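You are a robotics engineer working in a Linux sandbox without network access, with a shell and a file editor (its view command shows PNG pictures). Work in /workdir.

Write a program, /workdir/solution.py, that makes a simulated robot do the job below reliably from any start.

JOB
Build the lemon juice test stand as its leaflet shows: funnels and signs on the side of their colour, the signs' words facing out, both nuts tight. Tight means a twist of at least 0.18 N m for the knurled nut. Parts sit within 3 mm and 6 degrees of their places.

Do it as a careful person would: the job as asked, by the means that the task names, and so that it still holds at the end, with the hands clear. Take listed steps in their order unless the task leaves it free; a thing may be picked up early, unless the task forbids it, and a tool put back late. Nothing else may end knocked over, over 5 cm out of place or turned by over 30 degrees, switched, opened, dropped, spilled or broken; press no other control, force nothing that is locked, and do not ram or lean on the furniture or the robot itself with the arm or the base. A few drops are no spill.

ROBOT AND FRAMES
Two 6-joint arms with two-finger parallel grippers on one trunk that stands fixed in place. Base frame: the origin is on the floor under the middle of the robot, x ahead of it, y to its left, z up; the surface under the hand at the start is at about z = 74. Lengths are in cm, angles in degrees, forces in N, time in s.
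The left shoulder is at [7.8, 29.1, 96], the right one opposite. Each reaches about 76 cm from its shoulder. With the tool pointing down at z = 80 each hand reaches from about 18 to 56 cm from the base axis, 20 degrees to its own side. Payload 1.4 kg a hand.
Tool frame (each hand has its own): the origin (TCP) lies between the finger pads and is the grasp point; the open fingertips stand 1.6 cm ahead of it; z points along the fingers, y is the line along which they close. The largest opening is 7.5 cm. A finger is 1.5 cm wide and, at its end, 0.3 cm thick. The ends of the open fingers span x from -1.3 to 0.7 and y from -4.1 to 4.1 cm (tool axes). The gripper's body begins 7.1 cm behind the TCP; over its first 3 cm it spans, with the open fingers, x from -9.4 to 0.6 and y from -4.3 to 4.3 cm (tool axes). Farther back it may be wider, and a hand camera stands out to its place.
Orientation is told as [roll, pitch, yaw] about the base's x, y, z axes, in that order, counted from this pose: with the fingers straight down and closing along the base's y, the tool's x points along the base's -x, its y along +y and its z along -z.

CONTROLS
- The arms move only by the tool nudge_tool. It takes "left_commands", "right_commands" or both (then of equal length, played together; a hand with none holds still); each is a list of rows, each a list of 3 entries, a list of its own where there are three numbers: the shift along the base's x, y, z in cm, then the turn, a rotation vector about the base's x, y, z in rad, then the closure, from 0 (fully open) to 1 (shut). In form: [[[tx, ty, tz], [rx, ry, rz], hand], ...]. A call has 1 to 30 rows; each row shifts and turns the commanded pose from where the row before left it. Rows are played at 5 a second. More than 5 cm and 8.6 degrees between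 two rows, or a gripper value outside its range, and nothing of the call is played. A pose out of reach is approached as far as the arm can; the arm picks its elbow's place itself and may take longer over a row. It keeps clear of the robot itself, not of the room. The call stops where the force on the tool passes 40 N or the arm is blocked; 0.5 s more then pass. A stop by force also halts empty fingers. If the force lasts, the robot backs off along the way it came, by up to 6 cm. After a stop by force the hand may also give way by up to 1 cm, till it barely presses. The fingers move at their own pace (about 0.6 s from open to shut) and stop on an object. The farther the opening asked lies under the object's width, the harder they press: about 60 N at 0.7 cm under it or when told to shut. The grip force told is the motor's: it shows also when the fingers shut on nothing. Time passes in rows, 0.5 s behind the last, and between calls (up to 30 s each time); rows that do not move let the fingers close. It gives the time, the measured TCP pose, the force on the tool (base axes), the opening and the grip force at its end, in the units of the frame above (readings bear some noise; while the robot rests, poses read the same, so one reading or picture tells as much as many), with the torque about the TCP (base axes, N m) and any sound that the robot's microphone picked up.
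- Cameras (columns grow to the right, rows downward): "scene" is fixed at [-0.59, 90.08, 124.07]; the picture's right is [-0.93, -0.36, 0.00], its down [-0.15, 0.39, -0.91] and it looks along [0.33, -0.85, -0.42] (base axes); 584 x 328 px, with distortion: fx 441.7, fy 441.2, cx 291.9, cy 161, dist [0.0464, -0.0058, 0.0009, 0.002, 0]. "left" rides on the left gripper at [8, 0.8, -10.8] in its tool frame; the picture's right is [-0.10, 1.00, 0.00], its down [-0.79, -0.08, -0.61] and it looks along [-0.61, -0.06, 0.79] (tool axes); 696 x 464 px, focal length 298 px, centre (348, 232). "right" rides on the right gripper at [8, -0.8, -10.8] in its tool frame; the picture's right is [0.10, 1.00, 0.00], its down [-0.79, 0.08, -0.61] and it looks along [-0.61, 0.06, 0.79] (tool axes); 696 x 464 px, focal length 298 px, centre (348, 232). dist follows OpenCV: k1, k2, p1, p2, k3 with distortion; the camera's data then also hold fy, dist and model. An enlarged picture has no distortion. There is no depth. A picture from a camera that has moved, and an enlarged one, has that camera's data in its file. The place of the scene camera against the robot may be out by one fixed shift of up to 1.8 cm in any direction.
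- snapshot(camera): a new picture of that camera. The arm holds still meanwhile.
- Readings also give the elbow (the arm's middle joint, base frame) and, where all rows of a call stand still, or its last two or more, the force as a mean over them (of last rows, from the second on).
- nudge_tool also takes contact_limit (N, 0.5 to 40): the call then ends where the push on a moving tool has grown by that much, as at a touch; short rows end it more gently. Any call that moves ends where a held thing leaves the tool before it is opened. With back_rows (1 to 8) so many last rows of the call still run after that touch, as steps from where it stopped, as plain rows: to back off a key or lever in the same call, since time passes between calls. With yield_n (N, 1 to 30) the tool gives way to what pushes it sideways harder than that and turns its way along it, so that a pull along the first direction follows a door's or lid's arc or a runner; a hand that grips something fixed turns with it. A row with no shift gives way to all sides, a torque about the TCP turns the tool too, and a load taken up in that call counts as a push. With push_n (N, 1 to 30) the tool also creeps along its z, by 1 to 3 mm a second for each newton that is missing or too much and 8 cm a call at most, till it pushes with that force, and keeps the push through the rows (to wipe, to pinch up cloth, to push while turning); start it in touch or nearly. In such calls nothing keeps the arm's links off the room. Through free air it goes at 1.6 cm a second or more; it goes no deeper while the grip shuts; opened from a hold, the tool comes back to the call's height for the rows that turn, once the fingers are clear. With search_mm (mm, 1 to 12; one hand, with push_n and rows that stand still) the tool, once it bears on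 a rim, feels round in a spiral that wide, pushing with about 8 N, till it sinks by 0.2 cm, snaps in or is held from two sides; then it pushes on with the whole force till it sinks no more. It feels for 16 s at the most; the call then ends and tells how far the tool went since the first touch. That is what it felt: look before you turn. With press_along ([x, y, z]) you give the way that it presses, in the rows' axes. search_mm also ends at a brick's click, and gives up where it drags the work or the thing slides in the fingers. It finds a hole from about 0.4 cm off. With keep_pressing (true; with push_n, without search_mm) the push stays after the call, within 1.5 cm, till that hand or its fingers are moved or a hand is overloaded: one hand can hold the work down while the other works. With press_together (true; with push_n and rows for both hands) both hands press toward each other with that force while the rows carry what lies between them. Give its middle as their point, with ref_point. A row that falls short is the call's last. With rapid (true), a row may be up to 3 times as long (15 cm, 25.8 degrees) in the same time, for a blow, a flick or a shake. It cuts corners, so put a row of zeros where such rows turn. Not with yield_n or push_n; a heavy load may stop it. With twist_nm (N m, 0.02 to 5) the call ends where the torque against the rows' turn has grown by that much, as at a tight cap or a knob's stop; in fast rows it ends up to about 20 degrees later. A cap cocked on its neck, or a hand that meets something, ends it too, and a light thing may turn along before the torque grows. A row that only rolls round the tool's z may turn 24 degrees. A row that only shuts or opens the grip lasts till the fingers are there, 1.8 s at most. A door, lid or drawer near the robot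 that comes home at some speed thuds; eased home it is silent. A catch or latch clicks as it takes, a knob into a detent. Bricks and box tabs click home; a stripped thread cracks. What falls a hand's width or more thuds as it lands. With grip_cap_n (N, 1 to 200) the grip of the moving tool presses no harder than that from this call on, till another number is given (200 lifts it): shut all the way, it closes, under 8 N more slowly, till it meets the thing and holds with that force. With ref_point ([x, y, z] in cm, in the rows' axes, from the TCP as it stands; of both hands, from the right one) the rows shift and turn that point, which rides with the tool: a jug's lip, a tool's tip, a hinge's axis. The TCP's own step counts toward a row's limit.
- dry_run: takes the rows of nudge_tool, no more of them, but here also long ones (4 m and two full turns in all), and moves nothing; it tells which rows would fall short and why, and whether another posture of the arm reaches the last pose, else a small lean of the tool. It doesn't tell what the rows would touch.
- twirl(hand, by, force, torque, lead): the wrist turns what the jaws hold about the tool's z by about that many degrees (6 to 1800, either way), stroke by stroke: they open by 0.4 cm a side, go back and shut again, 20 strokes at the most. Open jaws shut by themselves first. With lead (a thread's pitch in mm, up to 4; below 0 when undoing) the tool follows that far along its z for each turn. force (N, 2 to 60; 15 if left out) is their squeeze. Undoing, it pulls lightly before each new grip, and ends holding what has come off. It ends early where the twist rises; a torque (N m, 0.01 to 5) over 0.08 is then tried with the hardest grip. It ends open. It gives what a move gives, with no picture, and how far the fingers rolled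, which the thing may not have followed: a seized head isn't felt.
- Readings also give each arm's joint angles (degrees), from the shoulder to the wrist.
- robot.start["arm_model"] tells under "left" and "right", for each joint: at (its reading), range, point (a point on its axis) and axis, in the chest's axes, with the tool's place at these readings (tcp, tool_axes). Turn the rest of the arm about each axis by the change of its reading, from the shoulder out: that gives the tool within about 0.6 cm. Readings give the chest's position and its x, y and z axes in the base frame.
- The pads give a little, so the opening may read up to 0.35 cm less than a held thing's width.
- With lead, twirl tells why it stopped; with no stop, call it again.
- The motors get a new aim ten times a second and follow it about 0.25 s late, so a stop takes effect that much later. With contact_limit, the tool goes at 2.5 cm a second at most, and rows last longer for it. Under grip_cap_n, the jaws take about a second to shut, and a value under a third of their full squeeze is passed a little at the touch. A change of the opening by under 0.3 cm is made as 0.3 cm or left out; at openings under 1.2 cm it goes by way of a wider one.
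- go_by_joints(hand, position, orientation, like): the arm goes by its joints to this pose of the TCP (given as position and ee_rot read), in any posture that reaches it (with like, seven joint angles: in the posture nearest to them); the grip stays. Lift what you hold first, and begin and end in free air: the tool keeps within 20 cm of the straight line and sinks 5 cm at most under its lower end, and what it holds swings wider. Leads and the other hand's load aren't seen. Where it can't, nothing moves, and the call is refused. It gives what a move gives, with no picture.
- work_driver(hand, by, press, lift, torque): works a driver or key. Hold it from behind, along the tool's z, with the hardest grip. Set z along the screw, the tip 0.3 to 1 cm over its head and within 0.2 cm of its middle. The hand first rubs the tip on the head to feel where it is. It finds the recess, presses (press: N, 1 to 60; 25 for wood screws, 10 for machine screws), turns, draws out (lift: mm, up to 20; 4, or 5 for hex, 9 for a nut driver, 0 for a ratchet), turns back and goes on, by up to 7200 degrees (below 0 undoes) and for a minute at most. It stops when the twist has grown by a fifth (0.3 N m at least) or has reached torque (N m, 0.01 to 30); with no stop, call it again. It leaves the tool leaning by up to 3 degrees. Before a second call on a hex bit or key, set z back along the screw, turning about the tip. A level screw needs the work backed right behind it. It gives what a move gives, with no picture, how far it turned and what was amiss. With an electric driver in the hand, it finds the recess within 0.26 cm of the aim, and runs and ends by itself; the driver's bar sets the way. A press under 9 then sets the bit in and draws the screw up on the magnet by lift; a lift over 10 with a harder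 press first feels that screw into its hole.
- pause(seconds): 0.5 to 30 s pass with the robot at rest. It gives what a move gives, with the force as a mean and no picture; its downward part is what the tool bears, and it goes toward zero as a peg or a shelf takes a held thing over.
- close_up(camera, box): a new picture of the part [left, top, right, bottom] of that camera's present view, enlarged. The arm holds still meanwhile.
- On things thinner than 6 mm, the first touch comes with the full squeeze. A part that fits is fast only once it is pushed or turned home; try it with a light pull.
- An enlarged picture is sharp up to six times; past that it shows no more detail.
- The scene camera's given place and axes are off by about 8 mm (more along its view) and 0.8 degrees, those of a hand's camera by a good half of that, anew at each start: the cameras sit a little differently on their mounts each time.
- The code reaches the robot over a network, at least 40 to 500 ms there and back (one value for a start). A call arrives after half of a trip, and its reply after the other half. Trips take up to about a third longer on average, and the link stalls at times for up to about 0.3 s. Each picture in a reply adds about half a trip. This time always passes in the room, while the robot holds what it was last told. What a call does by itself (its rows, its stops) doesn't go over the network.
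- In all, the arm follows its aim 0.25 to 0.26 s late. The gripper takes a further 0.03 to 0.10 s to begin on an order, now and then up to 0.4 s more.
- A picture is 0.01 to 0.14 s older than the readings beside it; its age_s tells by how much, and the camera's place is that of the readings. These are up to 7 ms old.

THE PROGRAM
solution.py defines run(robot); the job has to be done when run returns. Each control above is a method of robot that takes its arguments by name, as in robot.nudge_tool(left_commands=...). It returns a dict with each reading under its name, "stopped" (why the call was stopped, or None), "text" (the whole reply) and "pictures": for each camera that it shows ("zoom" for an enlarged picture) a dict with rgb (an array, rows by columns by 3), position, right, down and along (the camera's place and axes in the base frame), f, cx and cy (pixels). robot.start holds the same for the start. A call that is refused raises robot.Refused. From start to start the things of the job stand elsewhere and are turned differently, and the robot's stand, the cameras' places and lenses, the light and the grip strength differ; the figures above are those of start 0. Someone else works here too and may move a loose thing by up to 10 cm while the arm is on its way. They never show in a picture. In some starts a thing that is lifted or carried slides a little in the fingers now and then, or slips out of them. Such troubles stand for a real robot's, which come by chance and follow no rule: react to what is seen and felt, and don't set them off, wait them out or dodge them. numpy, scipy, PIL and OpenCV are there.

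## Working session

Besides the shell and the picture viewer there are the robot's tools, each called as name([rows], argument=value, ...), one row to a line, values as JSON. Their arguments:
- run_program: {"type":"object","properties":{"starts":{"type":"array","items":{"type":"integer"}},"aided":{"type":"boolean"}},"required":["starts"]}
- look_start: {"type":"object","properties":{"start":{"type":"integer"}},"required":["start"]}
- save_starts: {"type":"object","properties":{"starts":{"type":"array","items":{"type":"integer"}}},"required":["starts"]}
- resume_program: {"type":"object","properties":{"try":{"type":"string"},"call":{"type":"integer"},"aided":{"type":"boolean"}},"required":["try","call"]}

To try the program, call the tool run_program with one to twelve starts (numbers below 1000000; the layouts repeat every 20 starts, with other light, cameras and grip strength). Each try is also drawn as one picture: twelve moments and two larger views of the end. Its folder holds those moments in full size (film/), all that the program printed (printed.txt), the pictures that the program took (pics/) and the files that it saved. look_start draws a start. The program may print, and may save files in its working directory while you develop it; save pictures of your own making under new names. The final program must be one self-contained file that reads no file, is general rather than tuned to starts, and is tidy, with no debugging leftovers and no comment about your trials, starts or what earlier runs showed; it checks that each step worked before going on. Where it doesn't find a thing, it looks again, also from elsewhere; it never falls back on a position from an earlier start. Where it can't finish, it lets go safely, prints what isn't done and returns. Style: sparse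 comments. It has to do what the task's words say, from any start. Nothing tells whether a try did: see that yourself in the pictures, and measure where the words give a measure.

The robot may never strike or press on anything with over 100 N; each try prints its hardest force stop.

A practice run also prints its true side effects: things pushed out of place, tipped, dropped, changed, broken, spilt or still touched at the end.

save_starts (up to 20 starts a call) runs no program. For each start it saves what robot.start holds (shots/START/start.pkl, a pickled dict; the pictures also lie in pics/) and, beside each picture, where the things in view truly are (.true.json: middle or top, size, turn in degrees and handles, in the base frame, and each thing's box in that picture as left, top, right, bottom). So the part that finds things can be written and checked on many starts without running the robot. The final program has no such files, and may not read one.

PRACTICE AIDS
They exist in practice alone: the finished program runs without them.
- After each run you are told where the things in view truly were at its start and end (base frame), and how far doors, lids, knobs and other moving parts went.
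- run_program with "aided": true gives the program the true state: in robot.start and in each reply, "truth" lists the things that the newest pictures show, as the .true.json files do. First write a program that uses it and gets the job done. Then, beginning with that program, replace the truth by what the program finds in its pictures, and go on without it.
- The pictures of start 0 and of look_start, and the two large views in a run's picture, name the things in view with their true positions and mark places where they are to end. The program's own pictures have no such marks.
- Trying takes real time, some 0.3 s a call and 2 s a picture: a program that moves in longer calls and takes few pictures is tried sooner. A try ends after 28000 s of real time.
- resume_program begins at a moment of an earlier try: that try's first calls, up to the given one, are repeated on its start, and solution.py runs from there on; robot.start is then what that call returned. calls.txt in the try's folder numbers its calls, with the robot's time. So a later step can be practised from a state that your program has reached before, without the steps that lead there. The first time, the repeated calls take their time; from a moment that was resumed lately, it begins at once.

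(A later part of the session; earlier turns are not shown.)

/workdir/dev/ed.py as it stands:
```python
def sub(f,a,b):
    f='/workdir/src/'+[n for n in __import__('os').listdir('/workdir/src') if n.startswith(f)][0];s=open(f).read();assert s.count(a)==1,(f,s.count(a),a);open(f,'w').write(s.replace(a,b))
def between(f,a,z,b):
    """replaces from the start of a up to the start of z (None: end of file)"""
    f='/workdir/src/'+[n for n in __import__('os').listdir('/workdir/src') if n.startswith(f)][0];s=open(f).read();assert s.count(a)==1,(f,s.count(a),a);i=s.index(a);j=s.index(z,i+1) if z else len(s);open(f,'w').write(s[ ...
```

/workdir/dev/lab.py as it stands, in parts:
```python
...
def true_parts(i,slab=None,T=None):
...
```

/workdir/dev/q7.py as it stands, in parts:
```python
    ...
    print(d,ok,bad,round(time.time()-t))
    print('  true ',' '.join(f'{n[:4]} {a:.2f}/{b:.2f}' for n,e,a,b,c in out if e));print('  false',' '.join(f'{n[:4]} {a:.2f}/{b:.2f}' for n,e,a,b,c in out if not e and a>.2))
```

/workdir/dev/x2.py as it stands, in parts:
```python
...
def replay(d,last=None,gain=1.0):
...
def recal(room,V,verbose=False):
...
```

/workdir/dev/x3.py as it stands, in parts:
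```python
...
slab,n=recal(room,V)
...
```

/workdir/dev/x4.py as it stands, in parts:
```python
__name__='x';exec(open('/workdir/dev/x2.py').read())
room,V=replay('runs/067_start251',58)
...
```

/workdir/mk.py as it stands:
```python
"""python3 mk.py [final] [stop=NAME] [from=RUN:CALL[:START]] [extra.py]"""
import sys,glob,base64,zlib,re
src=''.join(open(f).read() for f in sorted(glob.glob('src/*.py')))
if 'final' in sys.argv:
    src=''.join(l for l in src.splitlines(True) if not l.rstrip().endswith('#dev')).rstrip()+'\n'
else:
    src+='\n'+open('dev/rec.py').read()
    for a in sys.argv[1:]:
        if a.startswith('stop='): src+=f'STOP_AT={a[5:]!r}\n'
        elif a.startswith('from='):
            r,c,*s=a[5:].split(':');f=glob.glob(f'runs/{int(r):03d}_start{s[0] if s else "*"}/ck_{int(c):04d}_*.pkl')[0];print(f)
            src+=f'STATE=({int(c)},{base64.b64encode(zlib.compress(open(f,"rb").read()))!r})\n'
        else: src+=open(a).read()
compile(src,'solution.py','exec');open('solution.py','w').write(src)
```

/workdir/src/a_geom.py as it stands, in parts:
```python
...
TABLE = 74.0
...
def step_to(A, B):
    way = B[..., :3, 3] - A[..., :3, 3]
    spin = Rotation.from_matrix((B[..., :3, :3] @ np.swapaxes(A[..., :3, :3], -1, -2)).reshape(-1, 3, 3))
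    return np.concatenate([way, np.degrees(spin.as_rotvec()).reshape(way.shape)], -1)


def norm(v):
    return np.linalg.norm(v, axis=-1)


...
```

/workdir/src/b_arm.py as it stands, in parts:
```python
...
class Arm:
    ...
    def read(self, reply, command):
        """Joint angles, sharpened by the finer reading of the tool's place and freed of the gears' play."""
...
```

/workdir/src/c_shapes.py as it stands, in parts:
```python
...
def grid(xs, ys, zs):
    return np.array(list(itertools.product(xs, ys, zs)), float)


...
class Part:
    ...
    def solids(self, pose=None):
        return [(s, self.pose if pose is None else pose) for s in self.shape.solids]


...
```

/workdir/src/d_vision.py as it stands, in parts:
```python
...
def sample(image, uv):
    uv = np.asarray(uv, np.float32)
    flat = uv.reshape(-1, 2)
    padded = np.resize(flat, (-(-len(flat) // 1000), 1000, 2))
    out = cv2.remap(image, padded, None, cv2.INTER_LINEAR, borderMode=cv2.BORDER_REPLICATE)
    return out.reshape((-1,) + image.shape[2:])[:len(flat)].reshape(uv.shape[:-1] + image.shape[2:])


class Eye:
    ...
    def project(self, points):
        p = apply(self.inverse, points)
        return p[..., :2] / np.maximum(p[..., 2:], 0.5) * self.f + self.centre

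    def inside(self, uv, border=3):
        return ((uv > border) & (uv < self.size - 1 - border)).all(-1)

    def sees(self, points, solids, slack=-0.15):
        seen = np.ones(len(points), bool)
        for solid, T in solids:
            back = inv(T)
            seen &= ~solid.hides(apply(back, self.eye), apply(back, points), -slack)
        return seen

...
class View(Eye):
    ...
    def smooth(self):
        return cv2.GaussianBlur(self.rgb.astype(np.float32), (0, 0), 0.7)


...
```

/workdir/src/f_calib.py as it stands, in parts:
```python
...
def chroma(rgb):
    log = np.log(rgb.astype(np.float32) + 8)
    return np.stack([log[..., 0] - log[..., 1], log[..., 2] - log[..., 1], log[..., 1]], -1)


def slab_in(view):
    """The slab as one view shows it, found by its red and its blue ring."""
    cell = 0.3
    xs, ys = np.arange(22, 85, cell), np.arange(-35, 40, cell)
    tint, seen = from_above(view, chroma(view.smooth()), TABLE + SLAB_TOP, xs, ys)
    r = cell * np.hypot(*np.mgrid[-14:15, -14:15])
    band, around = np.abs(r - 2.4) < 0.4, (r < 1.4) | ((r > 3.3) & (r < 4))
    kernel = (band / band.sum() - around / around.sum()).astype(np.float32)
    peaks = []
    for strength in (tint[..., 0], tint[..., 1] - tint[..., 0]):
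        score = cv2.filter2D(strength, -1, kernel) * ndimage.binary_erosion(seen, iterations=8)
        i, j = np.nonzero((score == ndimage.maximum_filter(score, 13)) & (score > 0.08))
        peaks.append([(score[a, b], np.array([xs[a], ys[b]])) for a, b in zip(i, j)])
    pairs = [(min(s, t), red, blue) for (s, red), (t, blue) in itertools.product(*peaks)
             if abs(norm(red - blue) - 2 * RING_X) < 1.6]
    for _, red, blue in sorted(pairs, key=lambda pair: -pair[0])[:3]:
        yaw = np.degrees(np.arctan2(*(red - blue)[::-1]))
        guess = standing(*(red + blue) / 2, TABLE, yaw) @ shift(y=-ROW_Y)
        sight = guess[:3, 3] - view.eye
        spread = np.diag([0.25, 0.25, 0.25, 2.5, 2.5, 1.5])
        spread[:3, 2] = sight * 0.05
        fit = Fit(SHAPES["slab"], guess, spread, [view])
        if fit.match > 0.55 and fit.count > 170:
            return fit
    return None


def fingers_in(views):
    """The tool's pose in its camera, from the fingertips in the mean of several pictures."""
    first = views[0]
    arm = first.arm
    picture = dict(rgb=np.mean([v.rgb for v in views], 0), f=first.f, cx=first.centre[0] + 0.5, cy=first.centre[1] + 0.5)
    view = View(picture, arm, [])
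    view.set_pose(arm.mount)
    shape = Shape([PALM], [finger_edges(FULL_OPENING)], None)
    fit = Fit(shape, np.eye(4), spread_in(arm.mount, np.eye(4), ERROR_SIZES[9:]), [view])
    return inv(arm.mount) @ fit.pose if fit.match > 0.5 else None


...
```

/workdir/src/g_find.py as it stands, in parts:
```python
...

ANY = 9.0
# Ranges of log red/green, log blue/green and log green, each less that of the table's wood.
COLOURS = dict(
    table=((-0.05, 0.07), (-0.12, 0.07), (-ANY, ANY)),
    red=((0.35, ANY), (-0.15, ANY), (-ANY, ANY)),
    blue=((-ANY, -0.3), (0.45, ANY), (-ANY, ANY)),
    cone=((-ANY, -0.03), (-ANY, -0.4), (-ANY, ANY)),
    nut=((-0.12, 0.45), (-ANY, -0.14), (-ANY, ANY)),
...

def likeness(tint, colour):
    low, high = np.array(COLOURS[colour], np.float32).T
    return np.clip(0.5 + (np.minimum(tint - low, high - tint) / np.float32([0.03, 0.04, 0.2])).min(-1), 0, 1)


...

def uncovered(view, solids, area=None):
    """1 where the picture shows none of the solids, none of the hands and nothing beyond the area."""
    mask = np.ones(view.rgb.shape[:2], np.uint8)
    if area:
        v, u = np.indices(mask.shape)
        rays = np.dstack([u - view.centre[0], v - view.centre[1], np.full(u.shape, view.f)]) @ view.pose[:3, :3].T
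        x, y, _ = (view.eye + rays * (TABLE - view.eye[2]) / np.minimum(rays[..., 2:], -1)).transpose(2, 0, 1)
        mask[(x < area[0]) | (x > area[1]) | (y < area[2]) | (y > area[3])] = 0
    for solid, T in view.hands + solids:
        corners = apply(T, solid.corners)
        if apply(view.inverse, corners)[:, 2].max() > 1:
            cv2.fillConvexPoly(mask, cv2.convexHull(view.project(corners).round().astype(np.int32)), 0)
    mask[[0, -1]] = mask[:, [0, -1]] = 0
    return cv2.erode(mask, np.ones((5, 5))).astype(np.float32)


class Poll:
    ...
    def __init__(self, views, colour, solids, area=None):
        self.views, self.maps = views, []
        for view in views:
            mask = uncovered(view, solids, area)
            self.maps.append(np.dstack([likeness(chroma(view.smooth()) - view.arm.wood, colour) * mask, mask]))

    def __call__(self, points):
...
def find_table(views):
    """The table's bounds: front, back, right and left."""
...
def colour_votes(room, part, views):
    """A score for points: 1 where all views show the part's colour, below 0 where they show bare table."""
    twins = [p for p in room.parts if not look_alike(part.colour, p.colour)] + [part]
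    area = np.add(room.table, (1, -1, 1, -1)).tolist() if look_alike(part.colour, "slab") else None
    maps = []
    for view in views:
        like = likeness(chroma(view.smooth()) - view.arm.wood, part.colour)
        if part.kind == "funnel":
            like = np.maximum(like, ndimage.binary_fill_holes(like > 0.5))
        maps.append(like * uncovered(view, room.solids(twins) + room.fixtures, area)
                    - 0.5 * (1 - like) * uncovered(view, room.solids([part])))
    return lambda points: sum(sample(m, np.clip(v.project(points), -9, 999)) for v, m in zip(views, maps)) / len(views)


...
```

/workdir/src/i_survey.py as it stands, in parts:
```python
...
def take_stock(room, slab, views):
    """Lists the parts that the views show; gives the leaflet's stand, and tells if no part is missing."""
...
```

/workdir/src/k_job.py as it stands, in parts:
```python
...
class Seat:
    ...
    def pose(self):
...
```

View /tmp/m.png

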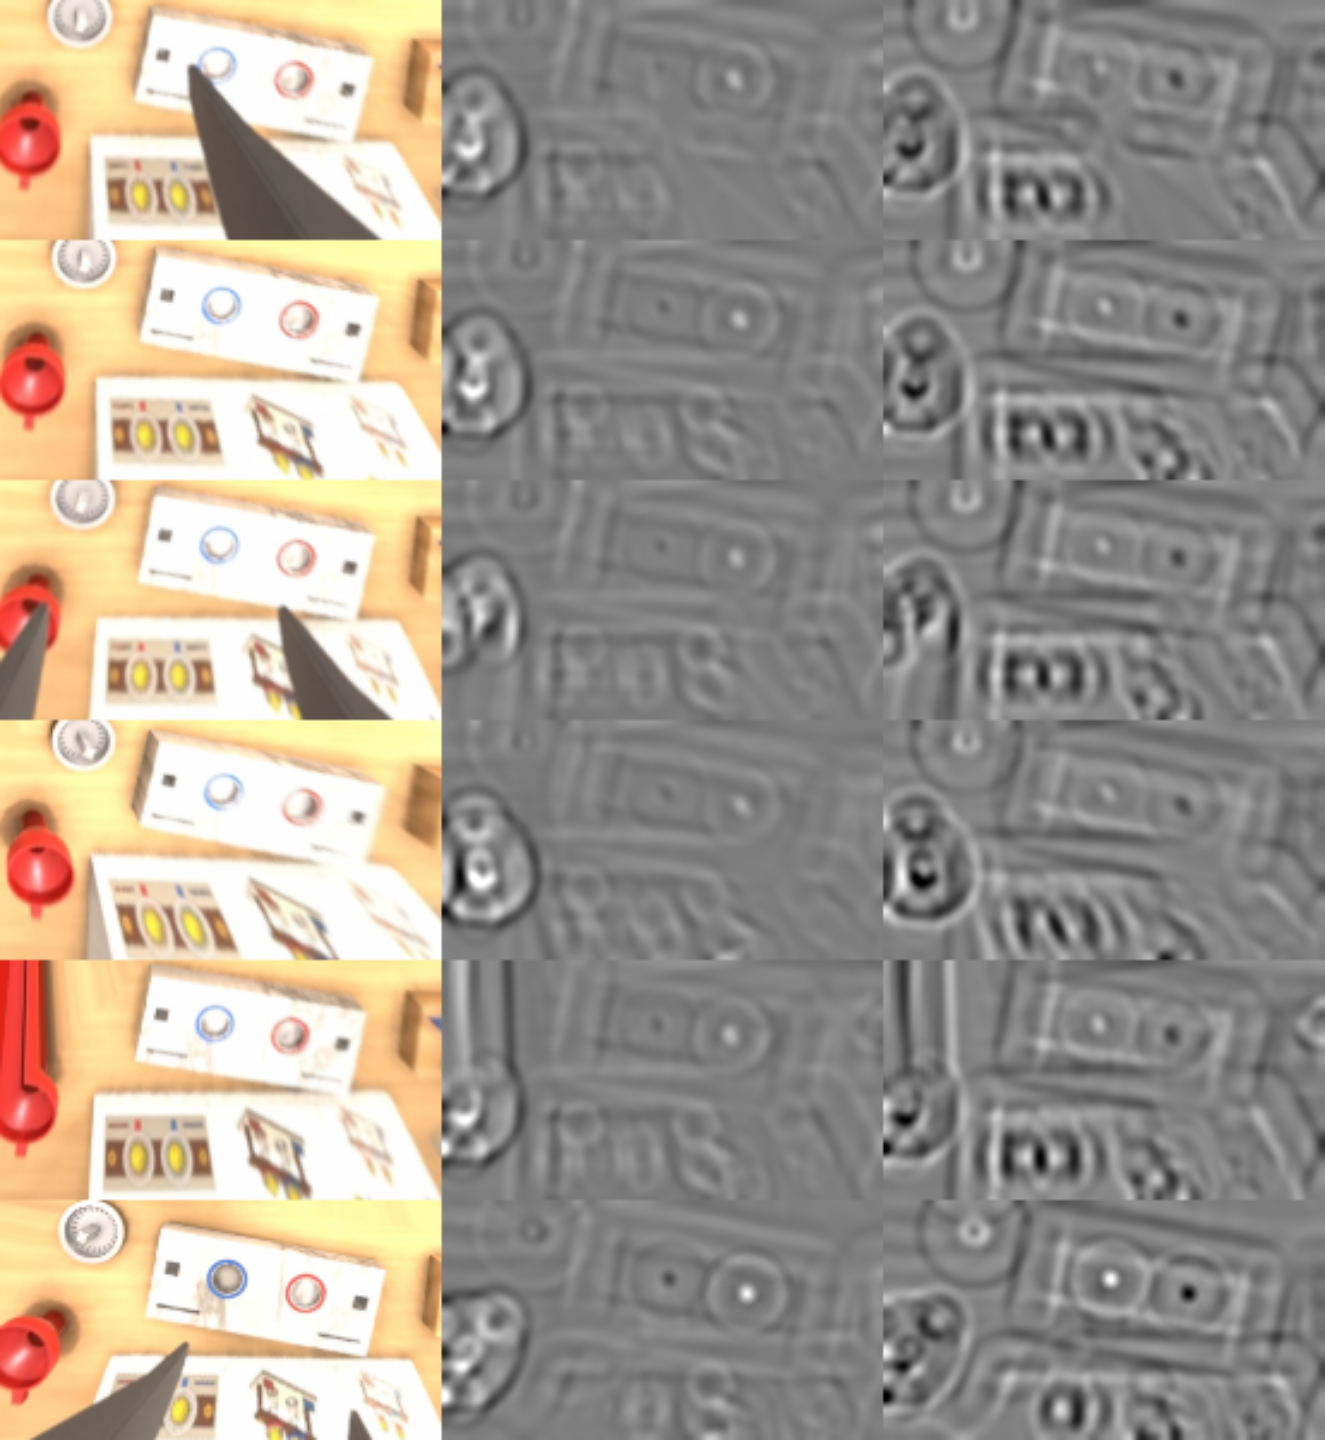

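```bash
cd /workdir && python3 - <<'E'
exec(open('/workdir/dev/ed.py').read())
sub('f_','''    band, around = np.abs(r - 2.4) < 0.4, (r < 1.4) | ((r > 3.3) & (r < 4))
    kernel = (band / band.sum() - around / around.sum()).astype(np.float32)
    peaks = []
    for strength in (tint[..., 0], tint[..., 1] - tint[..., 0]):
        score = cv2.filter2D(strength, -1, kernel) * ndimage.binary_erosion(seen, iterations=8)
''','''    zones = [np.float32(zone / zone.sum()) for zone in (np.abs(r - 2.4) < 0.4, r < 1.4, (r > 3.3) & (r < 4))]
    peaks = []
    for strength in (tint[..., 0], tint[..., 1] - tint[..., 0]):
        band, within, around = (cv2.filter2D(strength, -1, zone) for zone in zones)
        score = (band - np.maximum(within, around)) * ndimage.binary_erosion(seen, iterations=8)
''')
sub('f_','(score > 0.08)','(score > 0.05)')
E
cat > dev/x5.py <<'E'
__name__='x';exec(open('/workdir/dev/x2.py').read())
new=slab_in
s=open('/tmp/src_061/f_calib.py').read();exec(s[s.index('def slab_in'):s.index('def fingers_in')]);old=slab_in
for d in sys.argv[1:]:
    room,V=replay(d,58 if '067' in d else None)
    t=time.time();a=[old(v) for v in V];t1=time.time();b=[new(v) for v in V];t2=time.time()
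    print(d,len(V),sum(x is not None for x in a),sum(x is not None for x in b),'lost',[v.call for v,x,y in zip(V,a,b) if x and not y],'differ',[(v.call,step_to(x.pose,y.pose)) for v,x,y in zip(V,a,b) if x and y and norm(step_to(x.pose,y.pose)[:3])>.3],round(t1-t),round(t2-t1),flush=True)
E
(python3 dev/x5.py runs/067_start251 runs/061_start22[1346] > /tmp/a.txt &  python3 dev/x5.py runs/061_start22[789] runs/061_start293 runs/055_start164 > /tmp/b.txt; wait); cat /tmp/a.txt /tmp/b.txt
```

```text
runs/067_start251 32 20 25 lost [] differ [] 7 7
runs/061_start221 24 22 23 lost [] differ [] 4 4
runs/061_start223 24 21 21 lost [] differ [] 4 4
runs/061_start224 24 22 22 lost [] differ [] 4 4
runs/061_start226 24 20 20 lost [24] differ [] 4 4
runs/061_start227 24 22 22 lost [] differ [] 4 4
runs/061_start228 24 22 22 lost [] differ [] 4 4
runs/061_start229 24 21 22 lost [] differ [] 4 4
runs/061_start293 24 22 22 lost [] differ [] 4 4
runs/055_start164 24 22 22 lost [] differ [] 3 4
```

```bash
cd /workdir && cat > dev/x4.py <<'E'
__name__='x';exec(open('/workdir/dev/x2.py').read())
_F=Fit
class Fit(_F):
    def __init__(s,*a,**k):
        super().__init__(*a,**k);print('    fit',round(s.match,2),round(s.weakest,2),s.count,s.guess[:3,3],s.pose[:3,3])
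for d,calls in (('runs/061_start226',(24,)),('runs/067_start251',(3,6,9,31,33,37,39))):
  room,V=replay(d,58 if '067' in d else None)
  for view in V:
    if view.call in calls: print(view.call);slab_in(view)
E
python3 dev/x4.py; cp runs/061_start226/p24.png /tmp/m.png
```

```text
24
    fit 0.36 0.24 273 [ 50.26 -15.2   74.  ] [ 49.64 -15.51  74.38]
    fit 0.34 0.26 201 [ 66.06 -18.71  74.  ] [ 61.03 -21.13  76.93]
    fit 0.36 0.19 236 [ 59.11 -17.26  74.  ] [ 54.9  -18.7   76.44]
3
    fit 0.29 0.17 263 [ 65.52 -25.67  74.  ] [ 65.45 -25.67  74.09]
    fit 0.31 0.17 256 [ 67.22 -25.35  74.  ] [ 65.36 -25.06  75.57]
    fit 0.75 0.71 263 [54.94 -3.51 74.  ] [56.62 -2.11 71.85]
6
    fit 0.31 0.18 284 [ 65.52 -25.07  74.  ] [ 69.15 -24.97  70.38]
    fit 0.27 0.11 284 [ 67.22 -24.75  74.  ] [ 66.71 -24.17  74.47]
    fit 0.76 0.7 284 [54.94 -2.91 74.  ] [56.44 -1.63 71.99]
9
    fit 0.26 0.16 281 [54.44 25.95 74.  ] [53.15 24.33 75.4 ]
    fit 0.35 0.23 278 [ 65.39 -20.99  74.  ] [ 69.3  -21.24  70.5 ]
    fit 0.76 0.71 284 [54.64 -3.21 74.  ] [56.36 -2.3  71.9 ]
31
    fit 0.26 0.14 284 [ 64.05 -25.62  74.  ] [ 61.35 -26.24  76.04]
    fit 0.26 0.13 284 [ 69.84 -23.18  74.  ] [ 71.36 -22.52  72.94]
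    fit 0.33 0.22 284 [56.26 29.34 74.  ] [55.05 27.32 74.87]
33
    fit 0.29 0.19 216 [ 66.23 -26.36  74.  ] [ 66.78 -26.01  73.74]
    fit 0.32 0.25 220 [ 67.66 -25.68  74.  ] [ 64.03 -24.71  76.78]
    fit 0.3 0.15 284 [55.36 25.62 74.  ] [54.52 24.13 74.86]
37
    fit 0.68 0.61 284 [55.69 -2.12 74.  ] [58.08 -2.51 72.5 ]
39
    fit 0.78 0.68 284 [56.14 -2.3  74.  ] [57.52 -2.83 72.45]
```

View /tmp/m.png

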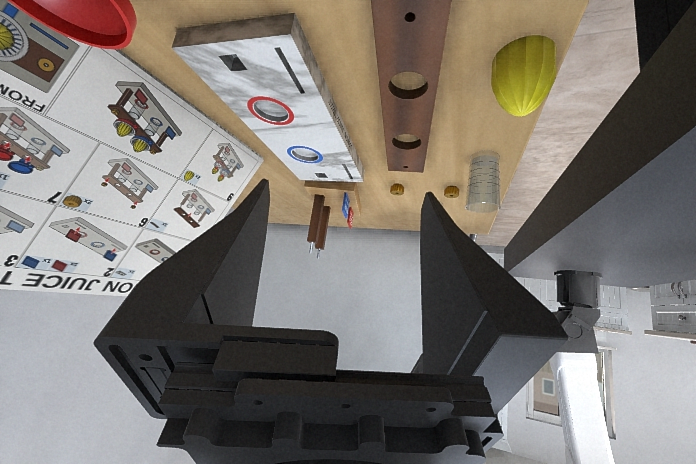

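```bash
cd /workdir && python3 - <<'E'
exec(open('/workdir/dev/ed.py').read())
sub('f_','key=lambda pair: -pair[0])[:3]','key=lambda pair: -pair[0])[:6]')
between('g_','def likeness','def uncovered','''def likeness(view, colour):
    """How well each pixel has the colour, and whether glare leaves it one; a clipped red is guessed from the blue."""
    rgb = view.smooth()
    tint, clipped = chroma(rgb) - view.arm.wood, rgb > CLIPPED
    guess = np.interp(tint[..., 1], (-0.4, -0.3, 0, 0.32), (-0.1, 0, 0, -0.18))
    tint[..., 0] = np.where(clipped[..., 0], np.maximum(tint[..., 0], guess), tint[..., 0])
    low, high = np.array(COLOURS[colour], np.float32).T
    like = np.clip(0.5 + (np.minimum(tint - low, high - tint) / np.float32([0.03, 0.04, 0.2])).min(-1), 0, 1)
    return like, ~clipped[..., 1] | clipped[..., 2] | (tint[..., 1] < -0.14)


def wood_of(views):
    points = grid(np.arange(36, 62, 1.5), np.arange(-42, 52, 1.5), [TABLE])
    found = []
    for view in views:
        uv = view.project(points)
        found.append(sample(view.rgb, uv[view.inside(uv) & view.sees(points, view.hands, 0.5)]))
    rgb = np.vstack(found)
    tints = chroma(rgb)
    wood = np.median(tints, 0)
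    plain = (np.abs(tints - wood)[:, 1:] < (0.06, 0.4)).all(1) & (rgb[:, 0] < CLIPPED)
    if plain.sum() > 20:
        wood[0] = np.median(tints[plain, 0])
    return wood


''')
sub('g_','ANY = 9.0\n','ANY, CLIPPED = 9.0, 248\n')
sub('g_','''            mask = uncovered(view, solids, area)
            self.maps.append(np.dstack([likeness(chroma(view.smooth()) - view.arm.wood, colour) * mask, mask]))
''','''            like, clear = likeness(view, colour)
            mask = uncovered(view, solids, area) * clear
            self.maps.append(np.dstack([like * mask, mask]))
''')
sub('g_','like = likeness(chroma(view.smooth()) - view.arm.wood, part.colour)','like, clear = likeness(view, part.colour)')
sub('g_','''        maps.append(like * uncovered(view, room.solids(twins) + room.fixtures, area)
                    - 0.5 * (1 - like) * uncovered(view, room.solids([part])))
''','''        maps.append(clear * (like * uncovered(view, room.solids(twins) + room.fixtures, area)
                             - 0.5 * (1 - like) * uncovered(view, room.solids([part]))))
''')
E
cat > dev/x6.py <<'E'
__name__='x';exec(open('/workdir/dev/x2.py').read())
if 'old' in sys.argv: exec(open('/tmp/src_061/f_calib.py').read());exec(open('/tmp/src_061/g_find.py').read())
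gain=1.0
for d in sys.argv[1:]:
    if d.startswith('g='): gain=dict(zip(('left','right'),map(float,d[2:].split(','))));continue
    if not d.startswith('runs'): continue
    room,V=replay(d,58 if '067' in d else None,gain);slab,n=recal(room,V);s=int(d.split('start')[1]);TP=true_parts(s,slab);out=[]
    def say(*a):
        if 'cand' in a[0]:
            e=min(norm(p.pose[:2,3]-a[-1]) for p in TP if p.name==a[1]);out.append((a[1],e<2,a[2],a[3],a[4]))
        if 'leaflet' in a[0]: out.append(('leaf',True,a[1],0,0))
    room.table=find_table(V)
    t=time.time();f,ok=take_stock(room,slab,V[:24])
    if not ok and len(V)>24: out=[];f,ok=take_stock(room,slab,V[:30])
    bad=[(p.name,p.pose[:2,3]) for p in room.parts if p.kind!='rack' and min(norm(p.pose[:2,3]-o.pose[:2,3]) for o in TP if o.name==p.name)>1.3]
    print(d,gain,'OK' if ok else 'MISSING',bad,n,np.array(room.table),np.array([a.wood for a in room.arms]).ravel(),round(time.time()-t))
    print('  true ',' '.join(f'{n[:4]} {a:.2f}/{b:.2f}' for n,e,a,b,c in out if e and (a>.3 or n!='nut')));print('  false',' '.join(f'{n[:4]} {a:.2f}/{b:.2f}' for n,e,a,b,c in out if not e and a>.3),flush=True)
E
(python3 dev/x6.py runs/067_start251 runs/061_start22[134] > /tmp/a.txt 2>&1 &  python3 dev/x6.py old runs/061_start22[134] > /tmp/b.txt 2>&1; wait); cat /tmp/a.txt /tmp/b.txt
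```

```text
runs/067_start251 1.0 OK [] 18 [ 27.5  99.  -57.5  52.5] [ 0.22 -0.35  4.9   0.25 -0.35  5.46] 18
  true  leaf 1.90/0.00 red  0.92/0.35 blue 0.91/0.34 cone 0.91/0.44 cone 0.77/0.35 siev 0.64/0.53 siev 0.64/0.53 nut 0.73/0.44 nut 0.71/0.57 glas 0.94/0.31 glas 0.74/0.45
  false siev 0.63/0.12 siev 0.44/0.09 glas 0.64/0.24 glas 0.57/0.32
runs/061_start221 1.0 OK [] 18 [ 19.5  92.  -59.5  51. ] [ 0.24 -0.36  5.07  0.19 -0.34  4.97] 17
  true  leaf 1.78/0.00 red  0.93/0.44 blue 0.92/0.44 cone 0.92/0.48 cone 0.90/0.41 siev 0.65/0.64 siev 0.65/0.63 nut 0.72/0.52 nut 0.70/0.66 glas 0.86/0.50 glas 0.69/0.56
  false cone 0.42/0.12 cone 0.37/0.14 siev 0.45/0.19 glas 0.42/0.15 glas 0.34/0.22
runs/061_start223 1.0 OK [] 17 [ 28.5  99.5 -59.   51. ] [ 0.19 -0.33  4.93  0.15 -0.28  5.06] 17
  true  leaf 1.81/0.00 red  0.93/0.56 blue 0.92/0.45 cone 0.92/0.49 cone 0.92/0.55 siev 0.69/0.58 siev 0.65/0.56 nut 0.73/0.72 nut 0.60/0.58 glas 0.87/0.47 glas 0.81/0.49
  false cone 0.33/0.16 siev 0.37/0.14 siev 0.36/0.21 glas 0.37/0.22 glas 0.36/0.19
runs/061_start224 1.0 OK [] 18 [ 18.   89.  -53.5  56.5] [ 0.19 -0.26  5.01  0.22 -0.27  5.05] 16
  true  leaf 1.87/0.00 red  0.94/0.51 blue 0.94/0.49 cone 0.88/0.58 cone 0.87/0.62 siev 0.70/0.59 siev 0.66/0.53 nut 0.74/0.51 nut 0.73/0.71 glas 0.80/0.49 glas 0.68/0.50
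  false siev 0.46/0.16 glas 0.39/0.18 glas 0.35/0.16
runs/061_start221 1.0 OK [] 18 [ 19.5  92.  -59.5  51. ] [ 0.23 -0.36  5.07  0.18 -0.34  4.97] 17
  true  leaf 1.78/0.00 red  0.93/0.44 blue 0.92/0.44 cone 0.92/0.48 cone 0.89/0.41 siev 0.64/0.63 siev 0.64/0.64 nut 0.72/0.52 nut 0.70/0.66 glas 0.86/0.50 glas 0.69/0.55
  false cone 0.41/0.12 cone 0.37/0.14 siev 0.44/0.19 glas 0.42/0.13 glas 0.34/0.25
runs/061_start223 1.0 OK [] 17 [ 28.5  99.5 -59.   51. ] [ 0.19 -0.33  4.93  0.14 -0.28  5.06] 17
  true  leaf 1.80/0.00 red  0.93/0.56 blue 0.92/0.45 cone 0.92/0.49 cone 0.92/0.55 siev 0.68/0.58 siev 0.64/0.56 nut 0.73/0.71 nut 0.60/0.58 glas 0.86/0.46 glas 0.80/0.49
  false cone 0.33/0.15 siev 0.37/0.14 siev 0.35/0.21 glas 0.37/0.22 glas 0.36/0.19
runs/061_start224 1.0 OK [] 18 [ 18.   89.  -53.5  56.5] [ 0.18 -0.26  5.01  0.21 -0.27  5.05] 16
  true  leaf 1.87/0.00 red  0.95/0.52 blue 0.94/0.49 cone 0.88/0.58 cone 0.85/0.62 siev 0.69/0.59 siev 0.65/0.53 nut 0.74/0.51 nut 0.73/0.71 glas 0.80/0.49 glas 0.68/0.50
  false siev 0.46/0.15 glas 0.39/0.18 glas 0.35/0.16
```

```bash
cd /workdir && python3 mk.py && (nohup sh -c "python3 dev/x6.py g=1.55,1 runs/061_start22[1346] g=1,1.55 runs/061_start22[789] runs/061_start293 g=1.5,1.5 runs/061_start23[027] runs/055_start164" > /tmp/a.txt 2>&1 &)
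```

```text
(no output)
```

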